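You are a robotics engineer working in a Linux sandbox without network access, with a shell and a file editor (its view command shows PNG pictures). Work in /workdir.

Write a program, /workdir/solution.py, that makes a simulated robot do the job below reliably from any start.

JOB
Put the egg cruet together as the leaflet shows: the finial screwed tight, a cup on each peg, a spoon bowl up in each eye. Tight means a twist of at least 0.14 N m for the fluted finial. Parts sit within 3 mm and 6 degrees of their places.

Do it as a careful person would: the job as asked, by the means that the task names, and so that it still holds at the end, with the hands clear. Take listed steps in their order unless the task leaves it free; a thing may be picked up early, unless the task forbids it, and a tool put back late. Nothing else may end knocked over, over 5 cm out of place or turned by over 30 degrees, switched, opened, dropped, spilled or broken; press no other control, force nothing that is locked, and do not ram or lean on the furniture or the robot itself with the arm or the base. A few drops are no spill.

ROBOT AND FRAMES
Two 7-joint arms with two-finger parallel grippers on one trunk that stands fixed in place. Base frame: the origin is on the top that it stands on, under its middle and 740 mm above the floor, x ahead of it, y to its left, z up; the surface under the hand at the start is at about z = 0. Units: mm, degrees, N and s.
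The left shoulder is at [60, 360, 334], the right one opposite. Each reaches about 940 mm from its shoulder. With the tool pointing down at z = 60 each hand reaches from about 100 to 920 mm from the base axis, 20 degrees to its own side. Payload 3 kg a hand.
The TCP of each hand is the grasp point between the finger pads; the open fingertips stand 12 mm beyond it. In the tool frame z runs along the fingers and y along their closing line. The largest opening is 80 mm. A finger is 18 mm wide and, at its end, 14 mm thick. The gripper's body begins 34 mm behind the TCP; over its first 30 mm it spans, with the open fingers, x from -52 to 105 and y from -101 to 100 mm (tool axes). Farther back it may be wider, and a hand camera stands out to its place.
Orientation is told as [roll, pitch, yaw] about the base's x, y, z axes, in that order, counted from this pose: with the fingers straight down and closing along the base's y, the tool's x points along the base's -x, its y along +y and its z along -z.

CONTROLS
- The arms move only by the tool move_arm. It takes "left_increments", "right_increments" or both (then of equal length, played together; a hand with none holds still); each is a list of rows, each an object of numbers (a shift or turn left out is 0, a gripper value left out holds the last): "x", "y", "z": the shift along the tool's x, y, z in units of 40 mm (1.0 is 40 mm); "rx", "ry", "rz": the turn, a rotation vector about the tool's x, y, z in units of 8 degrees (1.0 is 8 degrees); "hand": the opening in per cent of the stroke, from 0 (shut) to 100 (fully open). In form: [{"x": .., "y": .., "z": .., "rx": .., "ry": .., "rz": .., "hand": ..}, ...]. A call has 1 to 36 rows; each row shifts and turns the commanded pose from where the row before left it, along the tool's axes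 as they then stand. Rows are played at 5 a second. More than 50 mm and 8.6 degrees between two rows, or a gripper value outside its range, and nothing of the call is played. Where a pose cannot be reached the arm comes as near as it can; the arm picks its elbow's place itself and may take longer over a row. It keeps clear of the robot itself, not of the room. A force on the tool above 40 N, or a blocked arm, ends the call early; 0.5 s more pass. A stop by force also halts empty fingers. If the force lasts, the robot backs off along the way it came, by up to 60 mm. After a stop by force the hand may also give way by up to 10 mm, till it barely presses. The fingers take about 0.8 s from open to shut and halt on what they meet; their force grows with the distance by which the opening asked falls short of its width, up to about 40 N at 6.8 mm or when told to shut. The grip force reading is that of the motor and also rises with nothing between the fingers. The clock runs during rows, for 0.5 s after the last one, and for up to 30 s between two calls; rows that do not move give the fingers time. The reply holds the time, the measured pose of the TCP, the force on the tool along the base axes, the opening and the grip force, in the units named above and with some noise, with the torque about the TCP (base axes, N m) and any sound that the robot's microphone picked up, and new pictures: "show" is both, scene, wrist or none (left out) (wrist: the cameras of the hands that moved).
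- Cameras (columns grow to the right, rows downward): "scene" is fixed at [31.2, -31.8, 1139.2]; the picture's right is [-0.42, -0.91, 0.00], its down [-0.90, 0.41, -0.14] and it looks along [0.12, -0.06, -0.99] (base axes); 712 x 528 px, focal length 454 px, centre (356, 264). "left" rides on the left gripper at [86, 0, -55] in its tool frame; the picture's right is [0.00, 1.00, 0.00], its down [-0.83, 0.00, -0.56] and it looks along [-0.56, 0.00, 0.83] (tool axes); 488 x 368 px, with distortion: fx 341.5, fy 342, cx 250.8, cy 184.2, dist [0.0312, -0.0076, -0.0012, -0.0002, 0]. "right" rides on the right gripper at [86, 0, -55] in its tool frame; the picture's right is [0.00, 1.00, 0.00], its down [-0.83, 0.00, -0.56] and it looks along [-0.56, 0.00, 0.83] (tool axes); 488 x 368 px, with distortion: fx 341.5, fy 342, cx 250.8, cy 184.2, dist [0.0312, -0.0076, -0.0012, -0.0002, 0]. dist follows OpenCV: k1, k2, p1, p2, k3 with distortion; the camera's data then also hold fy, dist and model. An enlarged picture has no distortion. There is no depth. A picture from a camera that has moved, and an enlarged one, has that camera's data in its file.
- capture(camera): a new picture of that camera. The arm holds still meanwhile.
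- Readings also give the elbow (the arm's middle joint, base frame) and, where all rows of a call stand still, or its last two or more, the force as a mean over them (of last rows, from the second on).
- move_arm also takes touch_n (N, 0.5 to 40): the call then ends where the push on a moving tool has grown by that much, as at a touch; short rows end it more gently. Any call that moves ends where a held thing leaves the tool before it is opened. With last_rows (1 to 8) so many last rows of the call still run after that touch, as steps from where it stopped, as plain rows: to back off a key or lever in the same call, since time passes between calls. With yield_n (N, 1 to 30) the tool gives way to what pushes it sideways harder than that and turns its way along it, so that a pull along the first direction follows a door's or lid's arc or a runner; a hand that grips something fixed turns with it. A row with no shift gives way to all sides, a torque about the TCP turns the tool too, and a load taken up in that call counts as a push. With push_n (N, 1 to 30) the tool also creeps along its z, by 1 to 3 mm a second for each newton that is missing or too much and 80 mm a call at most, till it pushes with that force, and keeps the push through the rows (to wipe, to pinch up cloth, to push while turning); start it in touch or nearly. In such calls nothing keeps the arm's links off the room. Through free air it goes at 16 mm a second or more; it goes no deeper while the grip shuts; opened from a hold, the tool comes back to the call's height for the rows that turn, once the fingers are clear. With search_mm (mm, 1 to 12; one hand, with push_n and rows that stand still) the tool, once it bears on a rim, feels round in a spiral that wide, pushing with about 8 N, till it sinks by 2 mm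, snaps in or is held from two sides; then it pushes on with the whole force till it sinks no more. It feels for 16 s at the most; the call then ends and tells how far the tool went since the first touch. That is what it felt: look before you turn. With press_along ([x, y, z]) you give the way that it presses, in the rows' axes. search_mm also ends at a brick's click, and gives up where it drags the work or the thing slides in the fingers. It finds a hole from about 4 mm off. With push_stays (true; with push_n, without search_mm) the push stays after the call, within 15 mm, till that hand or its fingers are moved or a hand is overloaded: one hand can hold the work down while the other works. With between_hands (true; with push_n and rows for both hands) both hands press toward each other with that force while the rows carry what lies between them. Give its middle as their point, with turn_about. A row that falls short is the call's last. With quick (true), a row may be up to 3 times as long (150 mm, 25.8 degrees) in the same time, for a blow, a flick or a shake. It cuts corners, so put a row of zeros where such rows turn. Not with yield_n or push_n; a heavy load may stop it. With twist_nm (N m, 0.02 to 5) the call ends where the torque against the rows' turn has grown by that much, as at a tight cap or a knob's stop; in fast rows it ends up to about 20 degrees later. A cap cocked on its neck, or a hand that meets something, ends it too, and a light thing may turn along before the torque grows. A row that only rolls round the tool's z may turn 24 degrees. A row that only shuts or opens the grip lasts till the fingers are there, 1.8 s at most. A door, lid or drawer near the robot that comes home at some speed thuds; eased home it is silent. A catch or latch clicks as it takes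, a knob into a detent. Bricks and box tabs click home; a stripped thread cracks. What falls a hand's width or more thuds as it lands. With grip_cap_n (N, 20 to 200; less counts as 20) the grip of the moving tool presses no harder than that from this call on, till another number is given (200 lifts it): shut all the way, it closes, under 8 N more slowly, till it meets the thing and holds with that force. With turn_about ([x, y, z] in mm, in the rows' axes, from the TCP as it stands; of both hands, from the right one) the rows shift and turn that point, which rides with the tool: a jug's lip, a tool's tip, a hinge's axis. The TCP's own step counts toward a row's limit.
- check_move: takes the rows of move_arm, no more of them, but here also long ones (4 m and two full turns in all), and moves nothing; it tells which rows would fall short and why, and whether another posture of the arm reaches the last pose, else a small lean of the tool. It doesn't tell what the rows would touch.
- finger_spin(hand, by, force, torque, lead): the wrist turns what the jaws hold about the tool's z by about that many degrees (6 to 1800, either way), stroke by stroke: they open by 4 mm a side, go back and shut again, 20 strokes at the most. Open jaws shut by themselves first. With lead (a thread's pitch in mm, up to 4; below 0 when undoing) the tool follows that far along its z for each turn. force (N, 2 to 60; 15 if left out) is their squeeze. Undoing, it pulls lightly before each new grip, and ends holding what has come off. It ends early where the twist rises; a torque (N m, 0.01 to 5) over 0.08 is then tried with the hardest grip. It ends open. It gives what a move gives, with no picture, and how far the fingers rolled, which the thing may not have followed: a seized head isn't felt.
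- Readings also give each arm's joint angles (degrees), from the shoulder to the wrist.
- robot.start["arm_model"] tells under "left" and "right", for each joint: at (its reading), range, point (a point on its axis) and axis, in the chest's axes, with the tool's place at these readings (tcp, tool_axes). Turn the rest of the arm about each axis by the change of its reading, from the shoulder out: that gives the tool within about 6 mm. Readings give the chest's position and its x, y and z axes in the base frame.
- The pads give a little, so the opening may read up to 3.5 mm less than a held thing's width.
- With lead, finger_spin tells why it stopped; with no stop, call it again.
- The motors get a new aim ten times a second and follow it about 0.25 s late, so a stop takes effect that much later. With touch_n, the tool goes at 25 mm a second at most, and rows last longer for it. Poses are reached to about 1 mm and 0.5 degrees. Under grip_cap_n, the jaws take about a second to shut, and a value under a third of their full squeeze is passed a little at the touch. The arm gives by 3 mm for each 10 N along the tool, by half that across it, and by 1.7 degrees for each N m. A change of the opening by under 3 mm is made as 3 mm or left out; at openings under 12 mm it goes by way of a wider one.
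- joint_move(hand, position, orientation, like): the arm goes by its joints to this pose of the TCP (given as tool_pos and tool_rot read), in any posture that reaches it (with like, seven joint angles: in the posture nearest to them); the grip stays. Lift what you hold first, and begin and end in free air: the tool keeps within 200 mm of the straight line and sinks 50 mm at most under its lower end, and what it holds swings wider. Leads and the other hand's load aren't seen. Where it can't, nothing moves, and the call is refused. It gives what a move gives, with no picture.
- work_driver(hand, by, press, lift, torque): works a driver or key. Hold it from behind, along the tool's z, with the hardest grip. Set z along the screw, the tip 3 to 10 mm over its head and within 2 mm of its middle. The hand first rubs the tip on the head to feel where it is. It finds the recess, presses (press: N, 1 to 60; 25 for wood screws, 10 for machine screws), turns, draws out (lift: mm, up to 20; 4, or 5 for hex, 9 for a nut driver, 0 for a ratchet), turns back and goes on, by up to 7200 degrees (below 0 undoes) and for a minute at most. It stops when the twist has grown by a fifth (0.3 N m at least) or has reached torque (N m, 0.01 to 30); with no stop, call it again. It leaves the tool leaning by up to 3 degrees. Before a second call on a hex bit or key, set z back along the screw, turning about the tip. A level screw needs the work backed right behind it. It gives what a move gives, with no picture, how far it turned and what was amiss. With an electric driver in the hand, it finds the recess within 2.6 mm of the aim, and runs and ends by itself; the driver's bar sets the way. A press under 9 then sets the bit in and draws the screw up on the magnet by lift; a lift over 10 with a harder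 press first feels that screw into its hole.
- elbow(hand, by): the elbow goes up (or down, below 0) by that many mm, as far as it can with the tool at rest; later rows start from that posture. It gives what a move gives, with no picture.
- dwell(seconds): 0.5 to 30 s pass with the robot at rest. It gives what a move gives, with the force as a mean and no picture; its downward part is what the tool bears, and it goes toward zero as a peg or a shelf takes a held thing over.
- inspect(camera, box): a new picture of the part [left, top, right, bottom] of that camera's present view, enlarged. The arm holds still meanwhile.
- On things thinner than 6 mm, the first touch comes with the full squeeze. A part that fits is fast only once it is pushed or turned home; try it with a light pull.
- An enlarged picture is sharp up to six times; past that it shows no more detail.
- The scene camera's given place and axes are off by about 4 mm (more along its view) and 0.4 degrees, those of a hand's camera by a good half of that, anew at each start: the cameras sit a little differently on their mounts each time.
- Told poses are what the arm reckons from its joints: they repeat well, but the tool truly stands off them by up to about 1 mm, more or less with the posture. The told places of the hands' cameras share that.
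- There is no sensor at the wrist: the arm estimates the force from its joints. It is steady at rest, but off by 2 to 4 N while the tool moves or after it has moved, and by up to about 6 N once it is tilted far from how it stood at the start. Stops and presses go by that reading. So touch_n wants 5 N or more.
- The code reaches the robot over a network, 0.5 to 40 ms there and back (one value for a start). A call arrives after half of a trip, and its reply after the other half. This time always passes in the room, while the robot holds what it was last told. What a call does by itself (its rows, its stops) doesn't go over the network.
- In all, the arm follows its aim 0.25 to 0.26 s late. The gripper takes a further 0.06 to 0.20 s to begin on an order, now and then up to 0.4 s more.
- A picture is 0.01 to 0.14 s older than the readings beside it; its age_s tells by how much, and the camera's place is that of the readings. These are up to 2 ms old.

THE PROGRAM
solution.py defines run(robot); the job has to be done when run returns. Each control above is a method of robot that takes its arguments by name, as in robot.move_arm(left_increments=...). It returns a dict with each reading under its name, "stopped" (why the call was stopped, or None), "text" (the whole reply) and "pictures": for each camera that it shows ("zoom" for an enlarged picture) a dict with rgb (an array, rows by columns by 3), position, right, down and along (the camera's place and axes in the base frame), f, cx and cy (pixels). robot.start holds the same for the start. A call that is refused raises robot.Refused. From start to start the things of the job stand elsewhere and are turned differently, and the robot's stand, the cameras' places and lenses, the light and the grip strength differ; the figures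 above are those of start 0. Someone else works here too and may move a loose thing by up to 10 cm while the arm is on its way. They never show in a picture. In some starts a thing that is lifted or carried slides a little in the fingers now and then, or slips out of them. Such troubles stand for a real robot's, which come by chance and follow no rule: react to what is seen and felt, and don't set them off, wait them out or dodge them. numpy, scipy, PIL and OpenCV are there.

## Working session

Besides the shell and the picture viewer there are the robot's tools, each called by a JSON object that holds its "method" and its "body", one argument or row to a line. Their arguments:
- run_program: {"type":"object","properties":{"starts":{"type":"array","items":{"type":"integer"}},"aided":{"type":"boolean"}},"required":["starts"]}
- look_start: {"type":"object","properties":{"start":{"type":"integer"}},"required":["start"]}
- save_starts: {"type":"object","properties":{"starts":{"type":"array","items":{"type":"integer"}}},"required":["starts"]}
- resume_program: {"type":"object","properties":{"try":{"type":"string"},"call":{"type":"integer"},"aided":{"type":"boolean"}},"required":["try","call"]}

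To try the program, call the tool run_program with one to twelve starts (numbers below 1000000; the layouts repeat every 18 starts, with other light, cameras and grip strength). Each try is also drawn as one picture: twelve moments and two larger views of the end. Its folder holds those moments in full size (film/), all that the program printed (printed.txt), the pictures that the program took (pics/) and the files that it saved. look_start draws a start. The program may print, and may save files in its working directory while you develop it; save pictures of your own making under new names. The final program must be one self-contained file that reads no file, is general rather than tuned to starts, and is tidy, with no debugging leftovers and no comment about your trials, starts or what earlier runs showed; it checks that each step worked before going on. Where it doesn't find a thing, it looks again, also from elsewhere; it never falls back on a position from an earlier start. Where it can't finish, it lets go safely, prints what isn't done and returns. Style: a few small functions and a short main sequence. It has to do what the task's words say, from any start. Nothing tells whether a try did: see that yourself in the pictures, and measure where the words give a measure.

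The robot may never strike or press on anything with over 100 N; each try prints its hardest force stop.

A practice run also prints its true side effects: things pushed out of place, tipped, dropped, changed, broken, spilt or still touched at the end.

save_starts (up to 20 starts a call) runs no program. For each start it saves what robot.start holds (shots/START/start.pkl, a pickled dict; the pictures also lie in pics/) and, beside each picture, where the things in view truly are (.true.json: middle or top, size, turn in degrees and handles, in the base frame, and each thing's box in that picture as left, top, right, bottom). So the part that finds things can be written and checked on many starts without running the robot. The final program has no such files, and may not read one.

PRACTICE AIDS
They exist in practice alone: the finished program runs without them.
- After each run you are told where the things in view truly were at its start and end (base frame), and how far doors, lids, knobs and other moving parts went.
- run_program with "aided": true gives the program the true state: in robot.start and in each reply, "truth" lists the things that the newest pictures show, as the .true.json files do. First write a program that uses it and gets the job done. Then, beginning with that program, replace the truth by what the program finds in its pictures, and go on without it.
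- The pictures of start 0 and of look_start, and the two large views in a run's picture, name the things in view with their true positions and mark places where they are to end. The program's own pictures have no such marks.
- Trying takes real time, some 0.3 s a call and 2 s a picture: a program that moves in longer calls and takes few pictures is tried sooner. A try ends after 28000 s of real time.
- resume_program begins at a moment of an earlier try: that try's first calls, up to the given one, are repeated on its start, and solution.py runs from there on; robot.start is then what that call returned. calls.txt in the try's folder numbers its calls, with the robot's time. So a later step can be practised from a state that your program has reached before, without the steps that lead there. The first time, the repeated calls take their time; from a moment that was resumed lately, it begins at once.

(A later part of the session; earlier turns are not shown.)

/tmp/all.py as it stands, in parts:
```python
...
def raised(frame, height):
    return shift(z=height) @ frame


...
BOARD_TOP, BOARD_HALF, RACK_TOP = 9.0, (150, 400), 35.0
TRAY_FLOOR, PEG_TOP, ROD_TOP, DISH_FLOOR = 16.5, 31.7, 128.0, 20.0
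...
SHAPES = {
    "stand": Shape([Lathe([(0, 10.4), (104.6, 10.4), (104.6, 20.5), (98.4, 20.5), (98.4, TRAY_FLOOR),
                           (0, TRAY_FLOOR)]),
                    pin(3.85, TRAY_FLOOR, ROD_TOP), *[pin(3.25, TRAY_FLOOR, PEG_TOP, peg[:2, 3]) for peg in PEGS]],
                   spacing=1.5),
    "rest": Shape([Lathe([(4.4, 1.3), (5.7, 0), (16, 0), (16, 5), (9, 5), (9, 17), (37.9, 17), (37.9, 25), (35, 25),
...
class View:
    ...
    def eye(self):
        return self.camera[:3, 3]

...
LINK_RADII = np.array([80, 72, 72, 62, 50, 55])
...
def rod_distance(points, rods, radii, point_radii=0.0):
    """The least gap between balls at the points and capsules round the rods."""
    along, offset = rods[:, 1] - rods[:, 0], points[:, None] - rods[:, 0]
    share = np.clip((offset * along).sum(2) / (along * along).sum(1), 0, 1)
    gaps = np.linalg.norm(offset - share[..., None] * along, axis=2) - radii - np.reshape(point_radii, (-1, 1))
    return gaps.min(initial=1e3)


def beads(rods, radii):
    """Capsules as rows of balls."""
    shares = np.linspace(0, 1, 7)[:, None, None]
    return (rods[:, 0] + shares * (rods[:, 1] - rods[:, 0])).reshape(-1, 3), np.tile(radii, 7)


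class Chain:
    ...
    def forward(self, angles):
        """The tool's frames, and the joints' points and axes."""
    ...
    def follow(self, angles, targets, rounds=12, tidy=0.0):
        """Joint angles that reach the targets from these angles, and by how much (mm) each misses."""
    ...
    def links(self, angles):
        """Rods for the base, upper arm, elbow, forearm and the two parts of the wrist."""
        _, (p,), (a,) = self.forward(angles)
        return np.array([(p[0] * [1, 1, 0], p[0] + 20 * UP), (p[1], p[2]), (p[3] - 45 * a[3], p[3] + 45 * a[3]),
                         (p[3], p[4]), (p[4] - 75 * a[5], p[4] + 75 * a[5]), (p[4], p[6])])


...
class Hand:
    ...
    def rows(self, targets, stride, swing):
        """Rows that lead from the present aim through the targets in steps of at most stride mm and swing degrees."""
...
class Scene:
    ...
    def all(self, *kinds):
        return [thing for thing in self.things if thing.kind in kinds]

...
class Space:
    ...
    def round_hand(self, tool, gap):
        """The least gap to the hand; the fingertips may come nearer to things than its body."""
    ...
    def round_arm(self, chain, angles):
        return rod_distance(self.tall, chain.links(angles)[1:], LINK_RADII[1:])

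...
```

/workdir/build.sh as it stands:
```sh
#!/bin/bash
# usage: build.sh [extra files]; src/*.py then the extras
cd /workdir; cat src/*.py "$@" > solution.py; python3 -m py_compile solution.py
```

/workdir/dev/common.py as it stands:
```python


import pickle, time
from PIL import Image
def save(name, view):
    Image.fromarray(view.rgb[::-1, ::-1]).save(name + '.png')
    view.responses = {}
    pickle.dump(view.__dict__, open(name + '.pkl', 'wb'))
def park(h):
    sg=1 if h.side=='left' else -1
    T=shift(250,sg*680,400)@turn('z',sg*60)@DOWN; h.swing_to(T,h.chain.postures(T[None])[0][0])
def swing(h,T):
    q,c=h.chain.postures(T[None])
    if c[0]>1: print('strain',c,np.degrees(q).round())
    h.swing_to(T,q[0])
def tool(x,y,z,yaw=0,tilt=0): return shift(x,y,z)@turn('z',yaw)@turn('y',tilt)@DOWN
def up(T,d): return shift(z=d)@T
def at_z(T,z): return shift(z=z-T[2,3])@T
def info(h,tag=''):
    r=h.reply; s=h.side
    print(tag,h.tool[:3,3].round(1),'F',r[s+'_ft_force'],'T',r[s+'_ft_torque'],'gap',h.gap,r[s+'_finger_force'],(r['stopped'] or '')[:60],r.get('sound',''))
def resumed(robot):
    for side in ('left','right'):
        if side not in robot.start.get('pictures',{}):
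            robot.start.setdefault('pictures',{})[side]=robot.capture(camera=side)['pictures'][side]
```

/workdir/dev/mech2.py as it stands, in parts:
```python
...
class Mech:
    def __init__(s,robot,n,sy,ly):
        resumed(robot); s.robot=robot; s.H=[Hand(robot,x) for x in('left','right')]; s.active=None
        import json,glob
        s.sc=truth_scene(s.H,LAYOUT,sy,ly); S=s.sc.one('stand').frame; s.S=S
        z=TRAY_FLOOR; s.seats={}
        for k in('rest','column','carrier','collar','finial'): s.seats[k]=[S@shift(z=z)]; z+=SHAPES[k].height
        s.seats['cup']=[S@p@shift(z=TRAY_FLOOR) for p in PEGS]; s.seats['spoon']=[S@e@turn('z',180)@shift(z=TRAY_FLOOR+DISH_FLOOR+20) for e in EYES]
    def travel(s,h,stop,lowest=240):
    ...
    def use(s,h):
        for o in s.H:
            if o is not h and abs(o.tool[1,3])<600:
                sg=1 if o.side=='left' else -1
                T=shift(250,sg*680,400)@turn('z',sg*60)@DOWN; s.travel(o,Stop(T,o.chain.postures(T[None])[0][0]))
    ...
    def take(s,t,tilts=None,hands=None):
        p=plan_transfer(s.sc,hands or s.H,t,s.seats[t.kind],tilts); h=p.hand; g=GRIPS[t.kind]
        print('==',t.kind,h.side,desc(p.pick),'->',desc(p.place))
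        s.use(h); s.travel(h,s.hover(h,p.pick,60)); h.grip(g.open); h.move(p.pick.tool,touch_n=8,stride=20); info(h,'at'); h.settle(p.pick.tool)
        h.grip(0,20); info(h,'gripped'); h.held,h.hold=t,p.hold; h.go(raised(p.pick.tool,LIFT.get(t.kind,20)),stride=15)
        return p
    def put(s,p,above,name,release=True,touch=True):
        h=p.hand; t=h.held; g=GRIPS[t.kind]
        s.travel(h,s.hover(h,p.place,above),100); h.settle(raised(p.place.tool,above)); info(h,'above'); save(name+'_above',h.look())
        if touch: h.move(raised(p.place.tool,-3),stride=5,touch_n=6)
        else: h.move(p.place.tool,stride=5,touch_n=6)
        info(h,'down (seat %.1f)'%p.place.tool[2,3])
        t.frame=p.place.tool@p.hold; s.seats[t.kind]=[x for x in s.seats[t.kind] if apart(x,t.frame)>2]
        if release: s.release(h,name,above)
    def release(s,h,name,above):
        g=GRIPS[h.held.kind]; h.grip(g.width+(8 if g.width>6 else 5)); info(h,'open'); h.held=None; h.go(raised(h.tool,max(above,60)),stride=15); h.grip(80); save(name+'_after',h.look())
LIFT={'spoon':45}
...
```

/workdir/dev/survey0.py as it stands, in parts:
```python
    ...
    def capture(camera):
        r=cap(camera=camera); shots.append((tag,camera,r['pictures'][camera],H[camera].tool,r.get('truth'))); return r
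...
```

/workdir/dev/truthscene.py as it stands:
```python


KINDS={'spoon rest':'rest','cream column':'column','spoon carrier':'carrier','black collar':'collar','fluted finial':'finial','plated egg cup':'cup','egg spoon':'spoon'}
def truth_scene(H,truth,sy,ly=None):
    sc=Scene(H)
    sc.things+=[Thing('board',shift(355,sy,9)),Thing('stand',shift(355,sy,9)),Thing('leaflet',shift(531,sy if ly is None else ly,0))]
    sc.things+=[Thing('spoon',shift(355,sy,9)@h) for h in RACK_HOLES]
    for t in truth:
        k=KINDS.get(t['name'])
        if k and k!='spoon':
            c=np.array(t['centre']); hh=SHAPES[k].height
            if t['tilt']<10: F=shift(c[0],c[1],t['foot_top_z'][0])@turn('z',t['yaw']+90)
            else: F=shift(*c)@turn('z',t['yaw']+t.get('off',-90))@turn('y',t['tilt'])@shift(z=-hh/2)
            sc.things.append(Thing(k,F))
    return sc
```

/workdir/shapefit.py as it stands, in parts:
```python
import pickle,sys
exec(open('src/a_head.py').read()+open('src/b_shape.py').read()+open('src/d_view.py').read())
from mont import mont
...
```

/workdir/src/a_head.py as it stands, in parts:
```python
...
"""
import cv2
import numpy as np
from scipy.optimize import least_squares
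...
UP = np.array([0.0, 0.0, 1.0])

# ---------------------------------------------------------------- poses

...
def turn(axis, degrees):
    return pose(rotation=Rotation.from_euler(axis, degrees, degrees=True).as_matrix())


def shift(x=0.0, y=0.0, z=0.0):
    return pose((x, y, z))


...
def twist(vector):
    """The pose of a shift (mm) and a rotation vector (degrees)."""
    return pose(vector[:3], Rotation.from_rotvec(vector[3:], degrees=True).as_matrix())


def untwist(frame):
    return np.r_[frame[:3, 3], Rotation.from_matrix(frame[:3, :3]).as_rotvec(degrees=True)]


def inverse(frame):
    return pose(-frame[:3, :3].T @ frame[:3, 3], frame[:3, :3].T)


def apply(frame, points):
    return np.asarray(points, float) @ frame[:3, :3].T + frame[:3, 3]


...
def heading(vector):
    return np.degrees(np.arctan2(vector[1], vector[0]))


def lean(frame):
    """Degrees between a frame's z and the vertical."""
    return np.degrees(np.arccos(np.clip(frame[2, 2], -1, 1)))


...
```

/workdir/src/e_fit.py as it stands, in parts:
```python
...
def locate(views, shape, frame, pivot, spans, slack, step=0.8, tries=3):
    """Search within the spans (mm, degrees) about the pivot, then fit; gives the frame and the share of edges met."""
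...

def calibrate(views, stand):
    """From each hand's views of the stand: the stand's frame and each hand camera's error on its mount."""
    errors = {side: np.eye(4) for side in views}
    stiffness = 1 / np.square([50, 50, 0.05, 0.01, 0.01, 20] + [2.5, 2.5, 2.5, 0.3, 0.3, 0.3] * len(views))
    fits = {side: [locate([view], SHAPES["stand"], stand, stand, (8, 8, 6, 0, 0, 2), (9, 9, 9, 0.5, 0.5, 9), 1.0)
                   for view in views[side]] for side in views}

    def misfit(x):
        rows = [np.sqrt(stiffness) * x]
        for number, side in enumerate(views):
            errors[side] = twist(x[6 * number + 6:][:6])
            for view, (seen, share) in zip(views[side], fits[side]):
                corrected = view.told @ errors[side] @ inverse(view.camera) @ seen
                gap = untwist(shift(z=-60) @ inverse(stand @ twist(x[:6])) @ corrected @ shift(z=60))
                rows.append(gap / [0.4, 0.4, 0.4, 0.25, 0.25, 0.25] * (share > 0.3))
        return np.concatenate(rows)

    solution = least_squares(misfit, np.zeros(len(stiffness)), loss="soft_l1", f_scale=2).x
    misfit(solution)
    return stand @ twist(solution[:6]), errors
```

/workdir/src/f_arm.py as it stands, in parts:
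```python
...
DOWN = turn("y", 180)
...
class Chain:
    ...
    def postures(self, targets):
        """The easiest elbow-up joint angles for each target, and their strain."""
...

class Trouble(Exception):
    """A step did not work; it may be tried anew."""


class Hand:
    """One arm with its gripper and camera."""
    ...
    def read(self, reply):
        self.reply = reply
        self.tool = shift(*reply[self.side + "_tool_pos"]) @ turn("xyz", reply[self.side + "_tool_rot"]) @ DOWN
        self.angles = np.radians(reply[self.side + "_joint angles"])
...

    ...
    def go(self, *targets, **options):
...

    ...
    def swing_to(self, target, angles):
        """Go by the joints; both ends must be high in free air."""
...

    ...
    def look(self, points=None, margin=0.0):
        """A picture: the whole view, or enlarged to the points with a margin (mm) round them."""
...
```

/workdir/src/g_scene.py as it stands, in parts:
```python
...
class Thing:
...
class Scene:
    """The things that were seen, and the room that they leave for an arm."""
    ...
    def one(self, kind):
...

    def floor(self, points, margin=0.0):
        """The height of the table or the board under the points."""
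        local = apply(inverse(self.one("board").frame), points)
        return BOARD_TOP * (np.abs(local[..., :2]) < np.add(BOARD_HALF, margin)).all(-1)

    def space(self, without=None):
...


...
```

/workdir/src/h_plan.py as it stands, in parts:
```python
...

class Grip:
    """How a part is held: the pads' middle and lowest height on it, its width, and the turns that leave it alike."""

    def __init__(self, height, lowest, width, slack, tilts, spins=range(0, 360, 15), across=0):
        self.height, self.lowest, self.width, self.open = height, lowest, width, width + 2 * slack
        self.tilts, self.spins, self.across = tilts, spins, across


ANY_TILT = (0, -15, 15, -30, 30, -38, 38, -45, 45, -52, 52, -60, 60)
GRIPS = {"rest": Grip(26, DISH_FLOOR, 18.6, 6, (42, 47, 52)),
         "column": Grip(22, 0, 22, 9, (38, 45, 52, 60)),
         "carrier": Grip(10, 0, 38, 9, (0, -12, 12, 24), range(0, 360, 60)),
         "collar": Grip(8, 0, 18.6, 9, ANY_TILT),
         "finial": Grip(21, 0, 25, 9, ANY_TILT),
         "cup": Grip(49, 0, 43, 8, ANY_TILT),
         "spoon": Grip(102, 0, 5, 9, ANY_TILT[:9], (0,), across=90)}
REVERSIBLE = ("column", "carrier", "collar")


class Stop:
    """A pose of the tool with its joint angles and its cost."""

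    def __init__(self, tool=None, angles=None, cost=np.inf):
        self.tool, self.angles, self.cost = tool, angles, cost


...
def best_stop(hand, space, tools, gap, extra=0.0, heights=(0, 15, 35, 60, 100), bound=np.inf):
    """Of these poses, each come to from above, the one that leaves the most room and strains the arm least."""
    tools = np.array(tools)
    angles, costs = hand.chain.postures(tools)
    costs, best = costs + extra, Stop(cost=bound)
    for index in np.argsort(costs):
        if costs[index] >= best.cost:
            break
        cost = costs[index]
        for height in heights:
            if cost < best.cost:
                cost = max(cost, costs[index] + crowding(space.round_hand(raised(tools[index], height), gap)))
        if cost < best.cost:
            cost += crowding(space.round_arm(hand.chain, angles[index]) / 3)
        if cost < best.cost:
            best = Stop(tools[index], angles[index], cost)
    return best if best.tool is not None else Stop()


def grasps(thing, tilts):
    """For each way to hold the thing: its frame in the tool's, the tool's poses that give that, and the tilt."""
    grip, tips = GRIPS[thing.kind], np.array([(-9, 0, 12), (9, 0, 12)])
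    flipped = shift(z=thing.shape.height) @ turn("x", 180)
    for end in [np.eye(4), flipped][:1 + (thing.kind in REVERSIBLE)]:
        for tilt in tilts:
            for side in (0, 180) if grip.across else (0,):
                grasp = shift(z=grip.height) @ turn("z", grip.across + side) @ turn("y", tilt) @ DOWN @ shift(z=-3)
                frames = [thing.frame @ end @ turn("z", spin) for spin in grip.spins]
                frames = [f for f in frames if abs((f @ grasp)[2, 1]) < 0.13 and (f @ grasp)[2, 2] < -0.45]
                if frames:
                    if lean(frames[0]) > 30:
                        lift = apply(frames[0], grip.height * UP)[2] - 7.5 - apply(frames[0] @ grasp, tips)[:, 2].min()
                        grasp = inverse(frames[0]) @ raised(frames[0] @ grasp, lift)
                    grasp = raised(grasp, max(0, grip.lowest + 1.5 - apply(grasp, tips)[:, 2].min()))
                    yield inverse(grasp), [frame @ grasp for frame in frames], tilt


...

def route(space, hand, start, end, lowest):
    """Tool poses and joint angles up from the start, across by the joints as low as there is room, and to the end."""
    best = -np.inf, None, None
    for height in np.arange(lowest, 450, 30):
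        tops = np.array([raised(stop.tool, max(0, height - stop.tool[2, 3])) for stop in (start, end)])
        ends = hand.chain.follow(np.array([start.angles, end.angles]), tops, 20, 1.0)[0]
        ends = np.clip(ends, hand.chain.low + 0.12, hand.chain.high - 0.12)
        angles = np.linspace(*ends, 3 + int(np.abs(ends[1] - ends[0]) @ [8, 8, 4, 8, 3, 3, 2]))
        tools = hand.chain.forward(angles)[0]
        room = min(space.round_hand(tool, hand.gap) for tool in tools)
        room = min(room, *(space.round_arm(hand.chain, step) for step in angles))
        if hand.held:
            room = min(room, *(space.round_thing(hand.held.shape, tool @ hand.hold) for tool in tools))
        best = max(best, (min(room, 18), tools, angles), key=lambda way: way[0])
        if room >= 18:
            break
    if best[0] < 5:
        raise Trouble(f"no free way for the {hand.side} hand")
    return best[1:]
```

View /workdir/v/m.png

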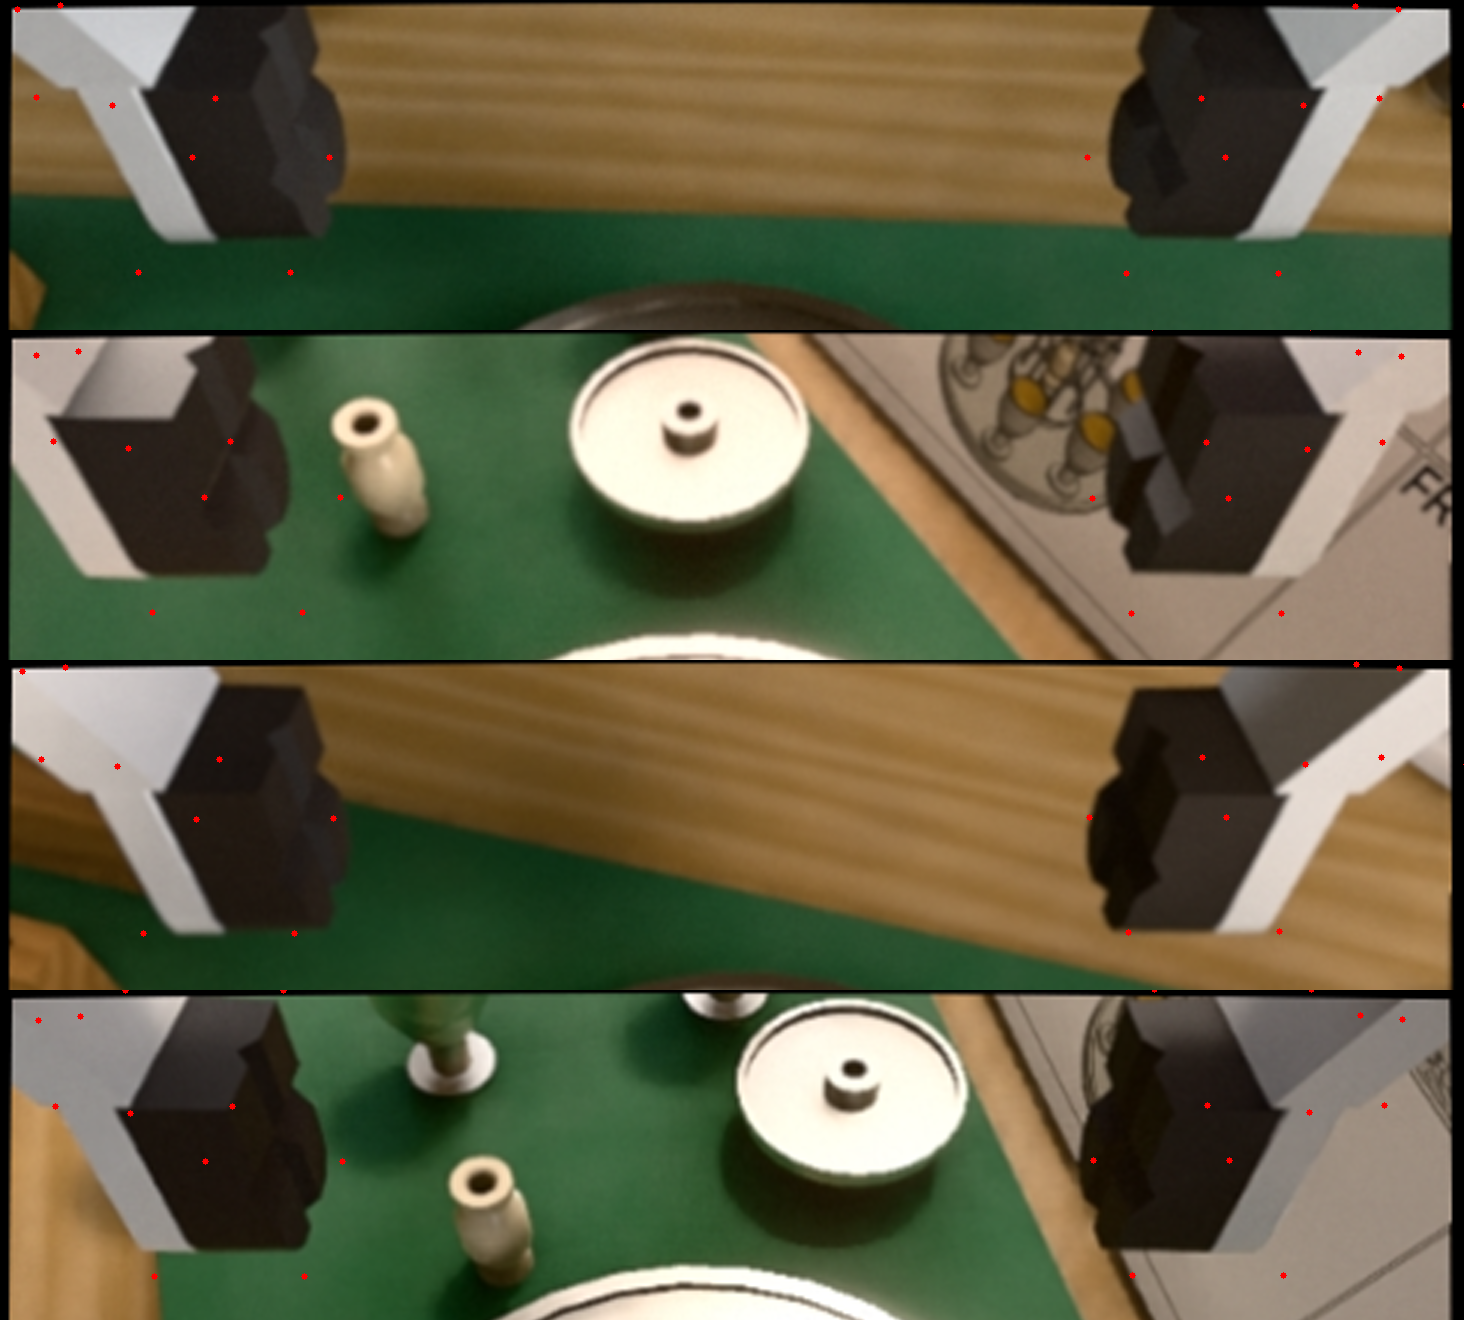

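```bash
cd /workdir
python3 - <<'EOF'
s=open('src/e_fit.py').read()
a=s.index("def calibrate(")
s=s[:a]+'''def calibrate(views, stand):
    """A hand camera's error on its mount and the stand's frame, from views of the stand from several sides."""
    fits = [locate([view], SHAPES["stand"], stand, stand, (14, 14, 16, 0, 0, 0), (20, 20, 20, 0.5, 0.5, 1), 2.0, 5)
            for view in views]
    fits = [(view, seen) for view, (seen, share) in zip(views, fits) if share > 0.4]
    if len(fits) < 3:
        raise Trouble("the stand was not seen well enough to set up the camera")

    def misfit(x):
        centre = shift(x[6], x[7]) @ stand @ shift(z=60)
        gaps = [untwist(inverse(centre) @ view.told @ twist(x[:6]) @ inverse(view.camera) @ seen @ shift(z=60))[:5]
                for view, seen in fits]
        return np.r_[x / [3, 3, 6, 0.3, 0.3, 0.3, 50, 50], np.ravel(gaps / np.array([0.3, 0.3, 0.6, 0.3, 0.3]))]

    solution = least_squares(misfit, np.zeros(8), loss="soft_l1", f_scale=2).x
    return twist(solution[:6]), shift(*solution[6:]) @ stand


'''
open('src/e_fit.py','w').write(s)
s=open('src/f_arm.py').read()
t='''class Trouble(Exception):
    """A step did not work; it may be tried anew."""


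'''
s=s.replace(t,'')
open('src/f_arm.py','w').write(s)
s=open('src/a_head.py').read()
s=s.replace("# ---------------------------------------------------------------- poses",t+"# ---------------------------------------------------------------- poses")
open('src/a_head.py','w').write(s)
s=open('src/g_scene.py').read()
s=s.replace('''        local = apply(inverse(self.one("board").frame), points)
''','''        if not self.one("board"):
            return np.full(np.shape(points)[:-1], BOARD_TOP)
        local = apply(inverse(self.one("board").frame), points)
''')
open('src/g_scene.py','w').write(s)
s=open('src/h_plan.py').read()
s=s.replace('''def route(space''','''def viewpoint(space, hand, target, distance, slants=(0, 15, 30), sides=range(0, 360, 30), rolls=range(0, 360, 30)):
    """A stop whose camera looks at the target from that far, slanted from the vertical as little as may be."""
    choices = [(slant, side, roll) for slant in slants for side in (sides if slant else (0,)) for roll in rolls]
    tools = [shift(*target) @ turn("z", side) @ turn("y", slant) @ turn("z", roll - side - 90) @ shift(z=distance)
             @ turn("x", 180) @ inverse(hand.mount) for slant, side, roll in choices]
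    extra = np.array([slants.index(slant) + 0.02 * rolls.index(roll) for slant, _, roll in choices])
    stop = best_stop(hand, space, tools, 100, extra, (0, 60))
    if stop.tool is None:
        raise Trouble(f"the {hand.side} hand has no place to look from")
    return stop


def route(space''')
open('src/h_plan.py','w').write(s)
EOF
cat > dev/survey1.py <<'EOF'


def travel(sc,h,stop,lowest=240):
    tools,angles=route(sc.space(h.held),h,Stop(h.tool,h.angles),stop,lowest)
    h.go(*tools,rest=0)
    if np.abs(h.angles-angles[-1]).max()>0.35 and not h.held: h.swing_to(tools[-1],angles[-1])
    h.go(stop.tool,rest=3)
def run(robot):
    H=[Hand(robot,s) for s in ('left','right')]; sc=Scene(H); h,R=H
    shots=[]; truth={}
    def wrapcall(name):
        f=getattr(robot,name)
        def g(**k):
            r=f(**k); shots.append((tag,list(r['pictures'].values())[0],h.tool,h.angles,h.gap))
            for t in r.get('truth') or []: truth[(t['name'],tuple(t['centre']))]=t
            return r
        setattr(robot,name,g)
    wrapcall('capture'); wrapcall('inspect')
    T=shift(250,-680,400)@turn('z',-60)@DOWN; travel(sc,R,Stop(T,R.chain.postures(T[None])[0][0]),380)
    tag='first'; travel(sc,h,viewpoint(sc.space(),h,(350,0,0),520,rolls=(0,180)),380); v=h.look()
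    S=shift(350,0,9); S,sh=locate([v],SHAPES['stand'],S,S,(160,280,12,0,0,0),(50,50,15,0,0,1),4.0,8); S=shift(S[0,3],S[1,3],9); sc.things.append(Thing('stand',S))
    tag='cal'; views=[]; az=heading(S[:3,3]-h.chain.shoulder)
    for side,dist in ((-100,330),(0,230),(100,280)):
        T=shift(*S[:2,3],dist-45)@turn('z',az+side)@shift(x=-15)@turn('y',12)@DOWN
        travel(sc,h,Stop(T,h.chain.postures(T[None])[0][0])); views.append(h.look())
    h.mount_error,S=calibrate(views,S); print(round(sh,2),S[:2,3].round(1),untwist(h.mount_error).round(1))
    done=set()
    for x,y in ((460,140),(460,420),(210,420),(210,140),(210,-140),(210,-420),(460,-420),(460,-140)):
        travel(sc,h,viewpoint(sc.space(),h,(x,y,0),430,rolls=(0,180,30,-30)),330); tag='survey'; v=h.look()
        for k,t in list(truth.items()):
            c=np.array(t['centre'])
            if t['name'] in KINDS and t['name']!='egg spoon' and k not in done and abs(c[0]-x)<140 and abs(c[1]-y)<170:
                done.add(k); tag=('zoom',k); h.look(c[None]+np.random.uniform(-8,8,3),45)
    pickle.dump(dict(shots=shots,stand=S,err=h.mount_error,mount=h.mount,truth=list(truth.values()),start={k:v for k,v in robot.start.items() if k!='truth'}),open('survey.pkl','wb'))
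EOF
./build.sh dev/common.py dev/truthscene.py dev/survey1.py
```

```text
(no output)
```

{"method": "run_program", "body": {
  "starts": [18,33],
  "aided": true
}}

```text
start 18: the program crashed; ended at 71 s after 43 calls; force stops 0; side effects: none; picture: runs/017_start18/film.png
truly, at the start (base frame, mm): spoon rest middle [450.0, 40.0, 24.0], turned -90.0 degrees; cream column middle [356.0, 79.0, 29.0], turned 113.0 degrees; spoon carrier middle [442.0, -339.0, 17.0], turned -66.0 degrees; plated egg cup middle [273.0, 243.0, 36.0], turned 65.0 degrees; egg spoon middle [254.0, -365.0, 65.0], turned -90.0 degrees; egg spoon middle [254.0, -415.0, 65.0], turned -90.0 degrees; plated egg cup middle [438.0, 218.0, 36.0], turned -117.0 degrees; egg spoon middle [254.0, -465.0, 65.0], turned -90.0 degrees; plated egg cup middle [546.0, 273.0, 19.0], turned 4.0 degrees; egg spoon middle [314.0, -366.0, 65.0], turned -90.0 degrees; plated egg cup middle [481.0, 121.0, 36.0], turned 83.0 degrees; egg spoon middle [314.0, -415.0, 65.0], turned -90.0 degrees; plated egg cup middle [364.0, 200.0, 36.0], turned 132.0 degrees; egg spoon middle [314.0, -465.0, 65.0], turned -90.0 degrees; fluted finial middle [365.0, -328.0, 22.0], turned 37.0 degrees; cruet leaflet middle [630.0, -113.0, 133.0], turned -88.0 degrees
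truly, at the end (base frame, mm): spoon rest middle [450.0, 40.0, 24.0], turned -90.0 degrees; cream column middle [356.0, 79.0, 29.0], turned 113.0 degrees; spoon carrier middle [442.0, -339.0, 17.0], turned -66.0 degrees; plated egg cup middle [273.0, 243.0, 36.0], turned 65.0 degrees; egg spoon middle [254.0, -365.0, 65.0], turned -90.0 degrees; plated egg cup middle [129.0, 158.0, 27.0], turned 52.0 degrees; egg spoon middle [254.0, -415.0, 65.0], turned -90.0 degrees; egg spoon middle [254.0, -465.0, 65.0], turned -90.0 degrees; egg spoon middle [314.0, -366.0, 65.0], turned -90.0 degrees; egg spoon middle [314.0, -415.0, 65.0], turned -90.0 degrees; fluted finial middle [365.0, -328.0, 22.0], turned 37.0 degrees; cruet stand middle [355.0, -120.0, 73.0], turned -90.0 degrees; cruet board middle [355.0, -120.0, 22.0], turned -90.0 degrees
0.73 [ 355.  -119.9] [-0.8  0.3  2.5  0.2 -0.1 -0. ]
Traceback (most recent call last):
  File "solution.py", line 853, in run
    travel(sc,h,viewpoint(sc.space(),h,(x,y,0),430,rolls=(0,180,30,-30)),330); tag='survey'; v=h.look()
    ~~~~~~^^^^^^^^^^^^^^^^^^^^^^^^^^^^^^^^^^^^^^^^^^^^^^^^^^^^^^^^^^^^^^^^^^^
  File "solution.py", line 829, in travel
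    h.go(*tools,rest=0)
    ~~~~^^^^^^^^^^^^^^^
  File "solution.py", line 549, in go
    raise Trouble(f"the {self.side} hand did not get through: {self.reply['stopped'] or 'out of reach'}")
<run_path>.Trouble: the left hand did not get through: out of reach

start 33: the program crashed; ended at 73 s after 44 calls; force stops 0; side effects: none; picture: runs/017_start33/film.png
truly, at the start (base frame, mm): spoon rest middle [450.0, 240.0, 24.0], turned -90.0 degrees; cream column middle [321.0, 215.0, 29.0], turned -36.0 degrees; spoon carrier middle [466.0, -106.0, 17.0], turned -76.0 degrees; black collar middle [115.0, 207.0, 7.0], turned -137.0 degrees; plated egg cup middle [258.0, 522.0, 18.0], turned -4.0 degrees; egg spoon middle [254.0, -165.0, 65.0], turned -90.0 degrees; plated egg cup middle [231.0, 312.0, 36.0], turned 177.0 degrees; egg spoon middle [254.0, -215.0, 65.0], turned -90.0 degrees; plated egg cup middle [318.0, 306.0, 36.0], turned -93.0 degrees; egg spoon middle [254.0, -265.0, 65.0], turned -90.0 degrees; plated egg cup middle [497.0, 525.0, 19.0], turned 90.0 degrees; egg spoon middle [314.0, -166.0, 65.0], turned -90.0 degrees; plated egg cup middle [426.0, 317.0, 36.0], turned -163.0 degrees; egg spoon middle [314.0, -215.0, 65.0], turned -90.0 degrees; plated egg cup middle [471.0, 408.0, 36.0], turned -177.0 degrees; egg spoon middle [314.0, -265.0, 65.0], turned -90.0 degrees
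truly, at the end (base frame, mm): cream column middle [321.0, 215.0, 29.0], turned -36.0 degrees; spoon carrier middle [466.0, -106.0, 17.0], turned -76.0 degrees; black collar middle [115.0, 207.0, 7.0], turned -137.0 degrees; egg spoon middle [254.0, -165.0, 65.0], turned -90.0 degrees; egg spoon middle [254.0, -215.0, 65.0], turned -90.0 degrees; egg spoon middle [254.0, -265.0, 65.0], turned -90.0 degrees; egg spoon middle [314.0, -166.0, 65.0], turned -90.0 degrees; egg spoon middle [314.0, -215.0, 65.0], turned -90.0 degrees; egg spoon middle [314.0, -265.0, 65.0], turned -90.0 degrees; fluted finial middle [373.0, -112.0, 22.0], turned 18.0 degrees
0.53 [354.9  79.8] [ 2.3  0.9  2.9 -0.   0.1  0. ]
Traceback (most recent call last):
  File "solution.py", line 853, in run
    travel(sc,h,viewpoint(sc.space(),h,(x,y,0),430,rolls=(0,180,30,-30)),330); tag='survey'; v=h.look()
    ~~~~~~^^^^^^^^^^^^^^^^^^^^^^^^^^^^^^^^^^^^^^^^^^^^^^^^^^^^^^^^^^^^^^^^^^^
  File "solution.py", line 829, in travel
    h.go(*tools,rest=0)
    ~~~~^^^^^^^^^^^^^^^
  File "solution.py", line 549, in go
    raise Trouble(f"the {self.side} hand did not get through: {self.reply['stopped'] or 'out of reach'}")
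<run_path>.Trouble: the left hand did not get through: out of reach
```

```bash
cd /workdir && tail -6 runs/017_start18/calls.txt; cat > dev/m3.py <<'EOF'
def brief(r): return [l for l in r['text'].split('\n') if not l.startswith(('left_','right_','chest','time','head'))]
def run(robot):
    resumed(robot); H=[Hand(robot,s) for s in ('left','right')]; sc=Scene(H); h,R=H
    print(h.tool[:3,3],np.degrees(h.angles).round(),brief(robot.start), R.tool[:3,3], np.degrees(R.angles).round())
    sp=sc.space(); print('arm',sp.round_arm(h.chain,h.angles),'hand',sp.round_hand(h.tool,80)); print(h.chain.links(h.angles).round())
    b,br=beads(h.chain.links(h.angles),LINK_RADII); print('other',rod_distance(b,R.chain.links(R.angles),LINK_RADII,br))
    st=viewpoint(sp,h,(210,-420,0),430,rolls=(0,180,30,-30)); print(st.tool[:3,3],np.degrees(st.angles).round(),st.cost,sp.round_arm(h.chain,st.angles),sp.round_hand(st.tool,80))
    print(brief(robot.check_move(left_increments=h.rows([st.tool],40,8))))
    Image.fromarray(robot.capture(camera='scene')['pictures']['scene']['rgb']).save('sc.png')
EOF
./build.sh dev/common.py dev/m3.py
```

```text
38 62.1 s inspect
39 62.2 s inspect
40 66.5 s move_arm
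41 67.8 s move_arm
42 67.8 s capture
43 71.0 s move_arm
```

{"method": "resume_program", "body": {
  "try": "017_start18",
  "call": 43,
  "aided": true
}}

```text
start 18: the program ran to its end; ended at 71 s after 4 calls; force stops 0; side effects: none; picture: runs/018_start18/film.png
truly, at the start (base frame, mm): spoon rest middle [450.0, 40.0, 24.0], turned -90.0 degrees; cream column middle [356.0, 79.0, 29.0], turned 113.0 degrees; spoon carrier middle [442.0, -339.0, 17.0], turned -66.0 degrees; plated egg cup middle [273.0, 243.0, 36.0], turned 65.0 degrees; egg spoon middle [254.0, -365.0, 65.0], turned -90.0 degrees; egg spoon middle [254.0, -415.0, 65.0], turned -90.0 degrees; plated egg cup middle [438.0, 218.0, 36.0], turned -117.0 degrees; egg spoon middle [254.0, -465.0, 65.0], turned -90.0 degrees; plated egg cup middle [546.0, 273.0, 19.0], turned 4.0 degrees; egg spoon middle [314.0, -366.0, 65.0], turned -90.0 degrees; plated egg cup middle [481.0, 121.0, 36.0], turned 83.0 degrees; egg spoon middle [314.0, -415.0, 65.0], turned -90.0 degrees; plated egg cup middle [364.0, 200.0, 36.0], turned 132.0 degrees; egg spoon middle [314.0, -465.0, 65.0], turned -90.0 degrees; fluted finial middle [365.0, -328.0, 22.0], turned 37.0 degrees; cruet leaflet middle [630.0, -113.0, 133.0], turned -88.0 degrees
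truly, at the end (base frame, mm): cream column middle [356.0, 79.0, 29.0], turned 113.0 degrees; spoon carrier middle [442.0, -339.0, 17.0], turned -66.0 degrees; plated egg cup middle [273.0, 243.0, 36.0], turned 65.0 degrees; egg spoon middle [254.0, -365.0, 65.0], turned -90.0 degrees; egg spoon middle [254.0, -415.0, 65.0], turned -90.0 degrees; egg spoon middle [254.0, -465.0, 65.0], turned -90.0 degrees; egg spoon middle [314.0, -366.0, 65.0], turned -90.0 degrees; egg spoon middle [314.0, -415.0, 65.0], turned -90.0 degrees; egg spoon middle [314.0, -465.0, 65.0], turned -90.0 degrees; fluted finial middle [365.0, -328.0, 22.0], turned 37.0 degrees; cruet stand middle [355.0, -120.0, 73.0], turned -90.0 degrees; cruet board middle [355.0, -120.0, 22.0], turned -90.0 degrees
[ 218.3 -316.1  332.3] [54. 28. 20. 84. 21. 70. 61.] ['left hand out of reach, approached as far as the arm can: row 12 (row 12: the arm would meet the other arm; short by 13.0 mm and 1.0 degrees)', "left joints allow a turn about the tool's z of: [20.0, -20.0]"] [ 250.  -680.4  400. ] [-59. -34.  -0. 141.   0.  73.   0.]
arm 75.0643331425754 hand 325.7360176722592
[[[  60.  360.    0.]
  [  60.  360.  354.]]

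 [[  60.  360.  334.]
  [ 147.  240.  613.]]

 [[ 122.  154.  584.]
  [ 207.  182.  570.]]

 [[ 165.  168.  577.]
  [ 277. -203.  517.]]

 [[ 218. -233.  554.]
  [ 335. -174.  481.]]

 [[ 277. -203.  517.]
  [ 265. -300.  419.]]]
other 74.12600618098327
[ 206.70573287 -344.21666998  330.80021013] [71. 30.  0. 79. 31. 71. 57.] 1.1130683124462082 34.94445955217229 77.85612423277804
['left hand would fall short: row 1 (row 1: the arm would meet the other arm; short by 30.0 mm and 2.0 degrees; no clear posture reaches the last pose from here; it does with the tool turned by [-9.0, 12.0, 2.0] degrees about the base axes)']
```

```bash
cd /workdir && cat > dev/m3.py <<'EOF'
import re
def run(robot):
    resumed(robot); H=[Hand(robot,s) for s in ('left','right')]; sc=Scene(H); h,R=H
    h.go(tool(400,-100,380,-30))
    for P in ((250,-680,400,-60),(480,-600,520,-30),(560,-450,650,-10),(380,-680,520,-45),(60,-760,480,-90)):
        T=tool(*P); R.swing_to(T,R.chain.postures(T[None])[0][0]); print(P,np.degrees(R.angles).round())
        for x,y in ((314,-465),(254,-365),(254,-415),(254,-465)):
            out=''
            for yaw,tilt in ((-90,0),(-90,-15),(-90,-30),(-90,-38),(90,0),(90,15),(90,30),(90,38)):
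                T=tool(x,y,114,yaw,tilt); q,c=h.chain.postures(T[None])
                if c[0]>5: out+='   --   '; continue
                top=h.chain.follow(q[0],raised(T,130)[None],20,1.0)[0][0]
                tools=h.chain.forward(np.linspace(h.angles,top,8))[0]
                txt=robot.check_move(left_increments=h.rows([*tools[1:],T],150,45))['text']
                m=re.findall(r'row (\d+): ([^;]*); short by ([\d.]+)',txt)
                out+=' ok %4.1f'%c[0] if 'fall short' not in txt else ' %s%s:%3d'%(m[0][0],m[0][1][-3:],max(float(k[2]) for k in m)) if m else txt
            print(x,y,out)
EOF
./build.sh dev/common.py dev/m3.py
```

```text
(no output)
```

{"method": "resume_program", "body": {
  "try": "017_start18",
  "call": 43,
  "aided": true
}}

```text
start 18: the program ran to its end; ended at 91 s after 138 calls; force stops 0; side effects: none; picture: runs/019_start18/film.png
truly, at the start (base frame, mm): spoon rest middle [450.0, 40.0, 24.0], turned -90.0 degrees; cream column middle [356.0, 79.0, 29.0], turned 113.0 degrees; spoon carrier middle [442.0, -339.0, 17.0], turned -66.0 degrees; plated egg cup middle [273.0, 243.0, 36.0], turned 65.0 degrees; egg spoon middle [254.0, -365.0, 65.0], turned -90.0 degrees; egg spoon middle [254.0, -415.0, 65.0], turned -90.0 degrees; plated egg cup middle [438.0, 218.0, 36.0], turned -117.0 degrees; egg spoon middle [254.0, -465.0, 65.0], turned -90.0 degrees; plated egg cup middle [546.0, 273.0, 19.0], turned 4.0 degrees; egg spoon middle [314.0, -366.0, 65.0], turned -90.0 degrees; plated egg cup middle [481.0, 121.0, 36.0], turned 83.0 degrees; egg spoon middle [314.0, -415.0, 65.0], turned -90.0 degrees; plated egg cup middle [364.0, 200.0, 36.0], turned 132.0 degrees; egg spoon middle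 [314.0, -465.0, 65.0], turned -90.0 degrees; fluted finial middle [365.0, -328.0, 22.0], turned 37.0 degrees; cruet leaflet middle [630.0, -113.0, 133.0], turned -88.0 degrees
truly, at the end (base frame, mm): spoon rest middle [450.0, 40.0, 24.0], turned -90.0 degrees; spoon carrier middle [442.0, -339.0, 17.0], turned -66.0 degrees; egg spoon middle [254.0, -365.0, 65.0], turned -90.0 degrees; egg spoon middle [254.0, -415.0, 65.0], turned -90.0 degrees; egg spoon middle [254.0, -465.0, 65.0], turned -90.0 degrees; egg spoon middle [314.0, -366.0, 65.0], turned -90.0 degrees; egg spoon middle [314.0, -415.0, 65.0], turned -90.0 degrees; egg spoon middle [314.0, -465.0, 65.0], turned -90.0 degrees; fluted finial middle [365.0, -328.0, 22.0], turned 37.0 degrees; cruet stand middle [355.0, -120.0, 73.0], turned -90.0 degrees; cruet leaflet middle [630.0, -113.0, 133.0], turned -88.0 degrees; cruet board middle [355.0, -120.0, 22.0], turned -90.0 degrees
(250, -680, 400, -60) [-59. -34.  -0. 141.   0.  73.   0.]
314 -465    --      --    7arm: 10 ok  0.0   --      --    7arm:  9 ok  1.2
254 -365  6arm:  4 6arm: 20 6arm: 28 6arm: 35 7arm: 33 7arm: 45 7arm: 49 6arm:  3
254 -415  7arm: 28 7arm: 29 6arm:  4 6arm: 17 7arm: 26 7arm: 24 7arm: 43 7arm: 45
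254 -465    --    7arm: 45 7arm: 52 7arm: 48   --    7arm: 47 7arm: 54 7arm: 46
(480, -600, 520, -30) [-29. -13.  -1. 105.  -0.  88.   1.]
314 -465    --      --    ok  0.0 ok  0.0   --      --    ok  1.6 ok  1.2
254 -365  8arm:119 7arm: 23 7arm: 26 7arm: 26 8arm:108 7arm:  4 7arm:  8 7arm:  7
254 -415  7arm:  8 7arm: 10 8ody:  9 8ody: 16 7arm:  8 7arm:  9 8ody: 11 8ody: 16
254 -465    --    7arm: 33 7arm: 41 7arm: 29   --    7arm: 30 7arm: 39 7arm: 28
(560, -450, 650, -10) [-19.   1.   9.  69.  -0. 110.  -0.]
314 -465    --      --    ok  0.0 ok  0.0   --      --    ok  1.6 ok  1.2
254 -365  8arm:108 8ody:  7 7arm: 20 7arm: 23 8arm: 98 8ody:  8 8ody: 14 8ody: 18
254 -415  7arm: 29 7arm: 10 8ody:  9 8ody: 16 7arm: 24 7arm:  4 8ody: 11 8ody: 16
254 -465    --    7arm: 31 7arm: 31 7arm: 19   --    7arm: 16 7arm: 29 7arm: 14
(380, -680, 520, -45) [-45. -19.   0. 111.  -0.  88.   0.]
314 -465    --      --    ok  0.0 ok  0.0   --      --    ok  1.6 ok  1.2
254 -365  7arm: 24 7arm: 48 6arm: 12 6arm: 18 7arm: 16 7arm: 32 7arm: 38 7arm: 37
254 -415  7arm: 23 7arm: 20 7arm: 35 6arm: 11 7arm: 21 7arm: 19 7arm: 26 7arm: 32
254 -465    --    7arm: 50 7arm: 52 7arm: 38   --    7arm: 47 7arm: 49 7arm: 41
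(60, -760, 480, -90) [-90. -29.   0. 126.  -0.  83.   0.]
314 -465    --      --    7arm: 10 ok  0.0   --      --    7arm:  9 ok  1.2
254 -365  6arm: 35 6arm: 36 6arm: 39 5arm:  8 6arm: 12 6arm: 18 6arm: 19 6arm: 17
254 -415  7arm: 60 6arm: 38 6arm: 47 5arm:  4 7arm: 36 7arm: 59 6arm: 14 6arm: 18
254 -465    --    7arm: 65 6arm: 18 6arm: 33   --    7arm: 53 7arm: 53 6arm:  4
```

```bash
cd /workdir
python3 - <<'EOF'
s=open('src/h_plan.py').read()
a=s.index('class Grip:'); b=s.index('class Stop:')
s=s[:a]+'''class Grip:
    """A way to hold a part: the pads' middle and lowest height on it, its width, and the hand's tilts by preference."""

    def __init__(self, height, lowest, width, slack, tilts, sides=(0,)):
        self.height, self.lowest, self.tilts, self.sides = height, lowest, tilts, sides
        self.width, self.open = width, width + 2 * slack


ANY_TILT = (45, 38, 52, 30, 15, 0, -15, -30, -38, -45, -52, 60, -60)
GRIPS = {"rest": [Grip(26, DISH_FLOOR, 18.6, 6, (47, 52, 42))],
         "column": [Grip(22, 0, 22, 9, (45, 52, 38, 60))],
         "carrier": [Grip(10, 0, 38, 9, (0, 12, 24, -12))],
         "collar": [Grip(8, 0, 18.6, 9, ANY_TILT)],
         "finial": [Grip(21, 0, 25, 9, ANY_TILT)],
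         "cup": [Grip(49, 0, 43, 8, ANY_TILT)],
         "spoon": [Grip(102, 0, 4.7, 9, (15, 30, 0, -15, -30), (90, 270)),
                   Grip(98, 0, 19.4, 6, (45, 38, 52, 30, 15, 0, -15, -30), (0, 180))]}
SPINS = {"carrier": range(0, 360, 60), "spoon": (0,)}
REVERSIBLE = ("column", "carrier", "collar")


'''+s[b:]
a=s.index('def grasps('); b=s.index('def viewpoint(')
s=s[:a]+'''def alike(kind, frames):
    """The frames with every turn that leaves a part of this kind as it was."""
    return [frame @ turn("z", spin) for frame in frames for spin in SPINS.get(kind, range(0, 360, 15))]


def grasps(thing, grip, tilt):
    """For each way to hold the thing with this tilt: its frame in the tool's, and the tool's poses that give that."""
    tips, flipped = np.array([(-9, 0, 12), (9, 0, 12)]), shift(z=thing.shape.height) @ turn("x", 180)
    for end in [np.eye(4), flipped][:1 + (thing.kind in REVERSIBLE)]:
        for side in grip.sides:
            grasp = shift(z=grip.height) @ turn("z", side) @ turn("y", tilt) @ DOWN @ shift(z=-3)
            frames = [frame for frame in alike(thing.kind, [thing.frame @ end])
                      if abs((frame @ grasp)[2, 1]) < 0.13 and (frame @ grasp)[2, 2] < -0.45]
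            if frames and lean(frames[0]) > 30:
                lift = apply(frames[0], grip.height * UP)[2] - 7.5 - apply(frames[0] @ grasp, tips)[:, 2].min()
                grasp = inverse(frames[0]) @ raised(frames[0] @ grasp, lift)
            if frames:
                grasp = raised(grasp, max(0, grip.lowest + 1.5 - apply(grasp, tips)[:, 2].min()))
                yield inverse(grasp), [frame @ grasp for frame in frames]


class Plan:
    """Which hand takes a thing how, and where it lets go."""

    def __init__(self, hand=None, grip=None, hold=None, pick=None, place=None, cost=np.inf):
        self.hand, self.grip, self.hold, self.pick, self.place, self.cost = hand, grip, hold, pick, place, cost


def plan_transfer(scene, hands, thing, goals, grips=None):
    before, after, best = scene.space(), scene.space(without=thing), Plan()
    for grip in grips or GRIPS[thing.kind]:
        for rank, tilt in enumerate(grip.tilts):
            for (hold, tools), hand in product(grasps(thing, grip, tilt), hands):
                cost = 0.15 * rank
                pick = best_stop(hand, before, tools, grip.open, bound=best.cost - cost)
                if pick.cost < np.inf:
                    tools = [goal @ inverse(hold) for goal in alike(thing.kind, goals)]
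                    place = best_stop(hand, after, tools, grip.width + 6, bound=best.cost - cost - pick.cost)
                    if place.cost < np.inf:
                        best = Plan(hand, grip, hold, pick, place, cost + pick.cost + place.cost)
    return best


'''+s[b:]
s=s.replace('''    tools = np.array(tools)
    angles, costs''','''    if bound <= 0:
        return Stop()
    tools = np.array(tools)
    angles, costs''')
open('src/h_plan.py','w').write(s)
s=open('src/a_head.py').read()
s=s.replace("import cv2\n","from itertools import product\n\nimport cv2\n")
open('src/a_head.py','w').write(s)
s=open('dev/mech2.py').read()
s=s.replace("h=p.hand; g=GRIPS[t.kind]","h=p.hand; g=s.g=p.grip").replace("t=h.held; g=GRIPS[t.kind]","t=h.held; g=s.g").replace("g=GRIPS[h.held.kind]; h.grip(g.width+(8 if g.width>6 else 5))","g=s.g; h.grip(g.width+5)")
s=s.replace("T=shift(250,sg*680,400)@turn('z',sg*60)@DOWN","T=shift(480,sg*600,520)@turn('z',sg*30)@DOWN").replace("abs(o.tool[1,3])<600","abs(o.tool[1,3])<590").replace("DISH_FLOOR+20)","DISH_FLOOR+DROP)")+"DROP=28\n"
open('dev/mech2.py','w').write(s)
EOF
tail -1 runs/016_start11/calls.txt
cat > dev/m3.py <<'EOF'
def show(h,tag,kind):
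    r=h.robot.capture(camera=h.side)
    print(tag,[(t['centre'],t['yaw'],t['tilt']) for t in r['truth'] if kind in t['name'] and np.hypot(t['centre'][0]-355,t['centre'][1]+20)<100])
def run(robot):
    m=Mech(robot,11,-20,-32); sc=m.sc; L,R=m.H
    for k in('rest','column','carrier','collar','finial'): sc.one(k).frame=m.seats[k][0]
    cups=[c for c in sc.all('cup') if lean(c.frame)<30]; cups[3].frame=m.seats['cup'][5]; cups[0].frame=m.seats['cup'][0]
    sp=sc.all('spoon')
    for t,k in zip(sp,(3,1,2)): t.frame=raised(m.seats['spoon'][k],-DROP)
    m.seats['spoon']=[m.seats['spoon'][k] for k in (0,4,5)]
    for i,(c,tilts) in enumerate(zip(sp[3:],((38,),(45,),(52,)))):
        p=m.take(c,[Grip(98,0,19.4,6,tilts,(0,180))],[R]); save('spoon%d_held'%i,R.look()); m.put(p,78-DROP,'spoon%d'%i,touch=False,release=False)
        save('spoon%d_in'%i,R.look(apply(R.tool@p.hold,[(0,0,40),(0,0,111)]),12)); m.release(R,'spoon%d'%i,60); c.frame=raised(c.frame,-DROP); show(p.hand,'spoon','egg spoon')
EOF
sed -i "s/save(name+'_above',h.look())/save(name+'_above',h.look(apply(h.tool@p.hold,[(0,0,-10),(0,0,t.shape.height)]),15))/" dev/mech2.py
./build.sh dev/common.py dev/truthscene.py dev/lay.py dev/mech2.py dev/m3.py
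```

```text
251 637.1 s capture
```

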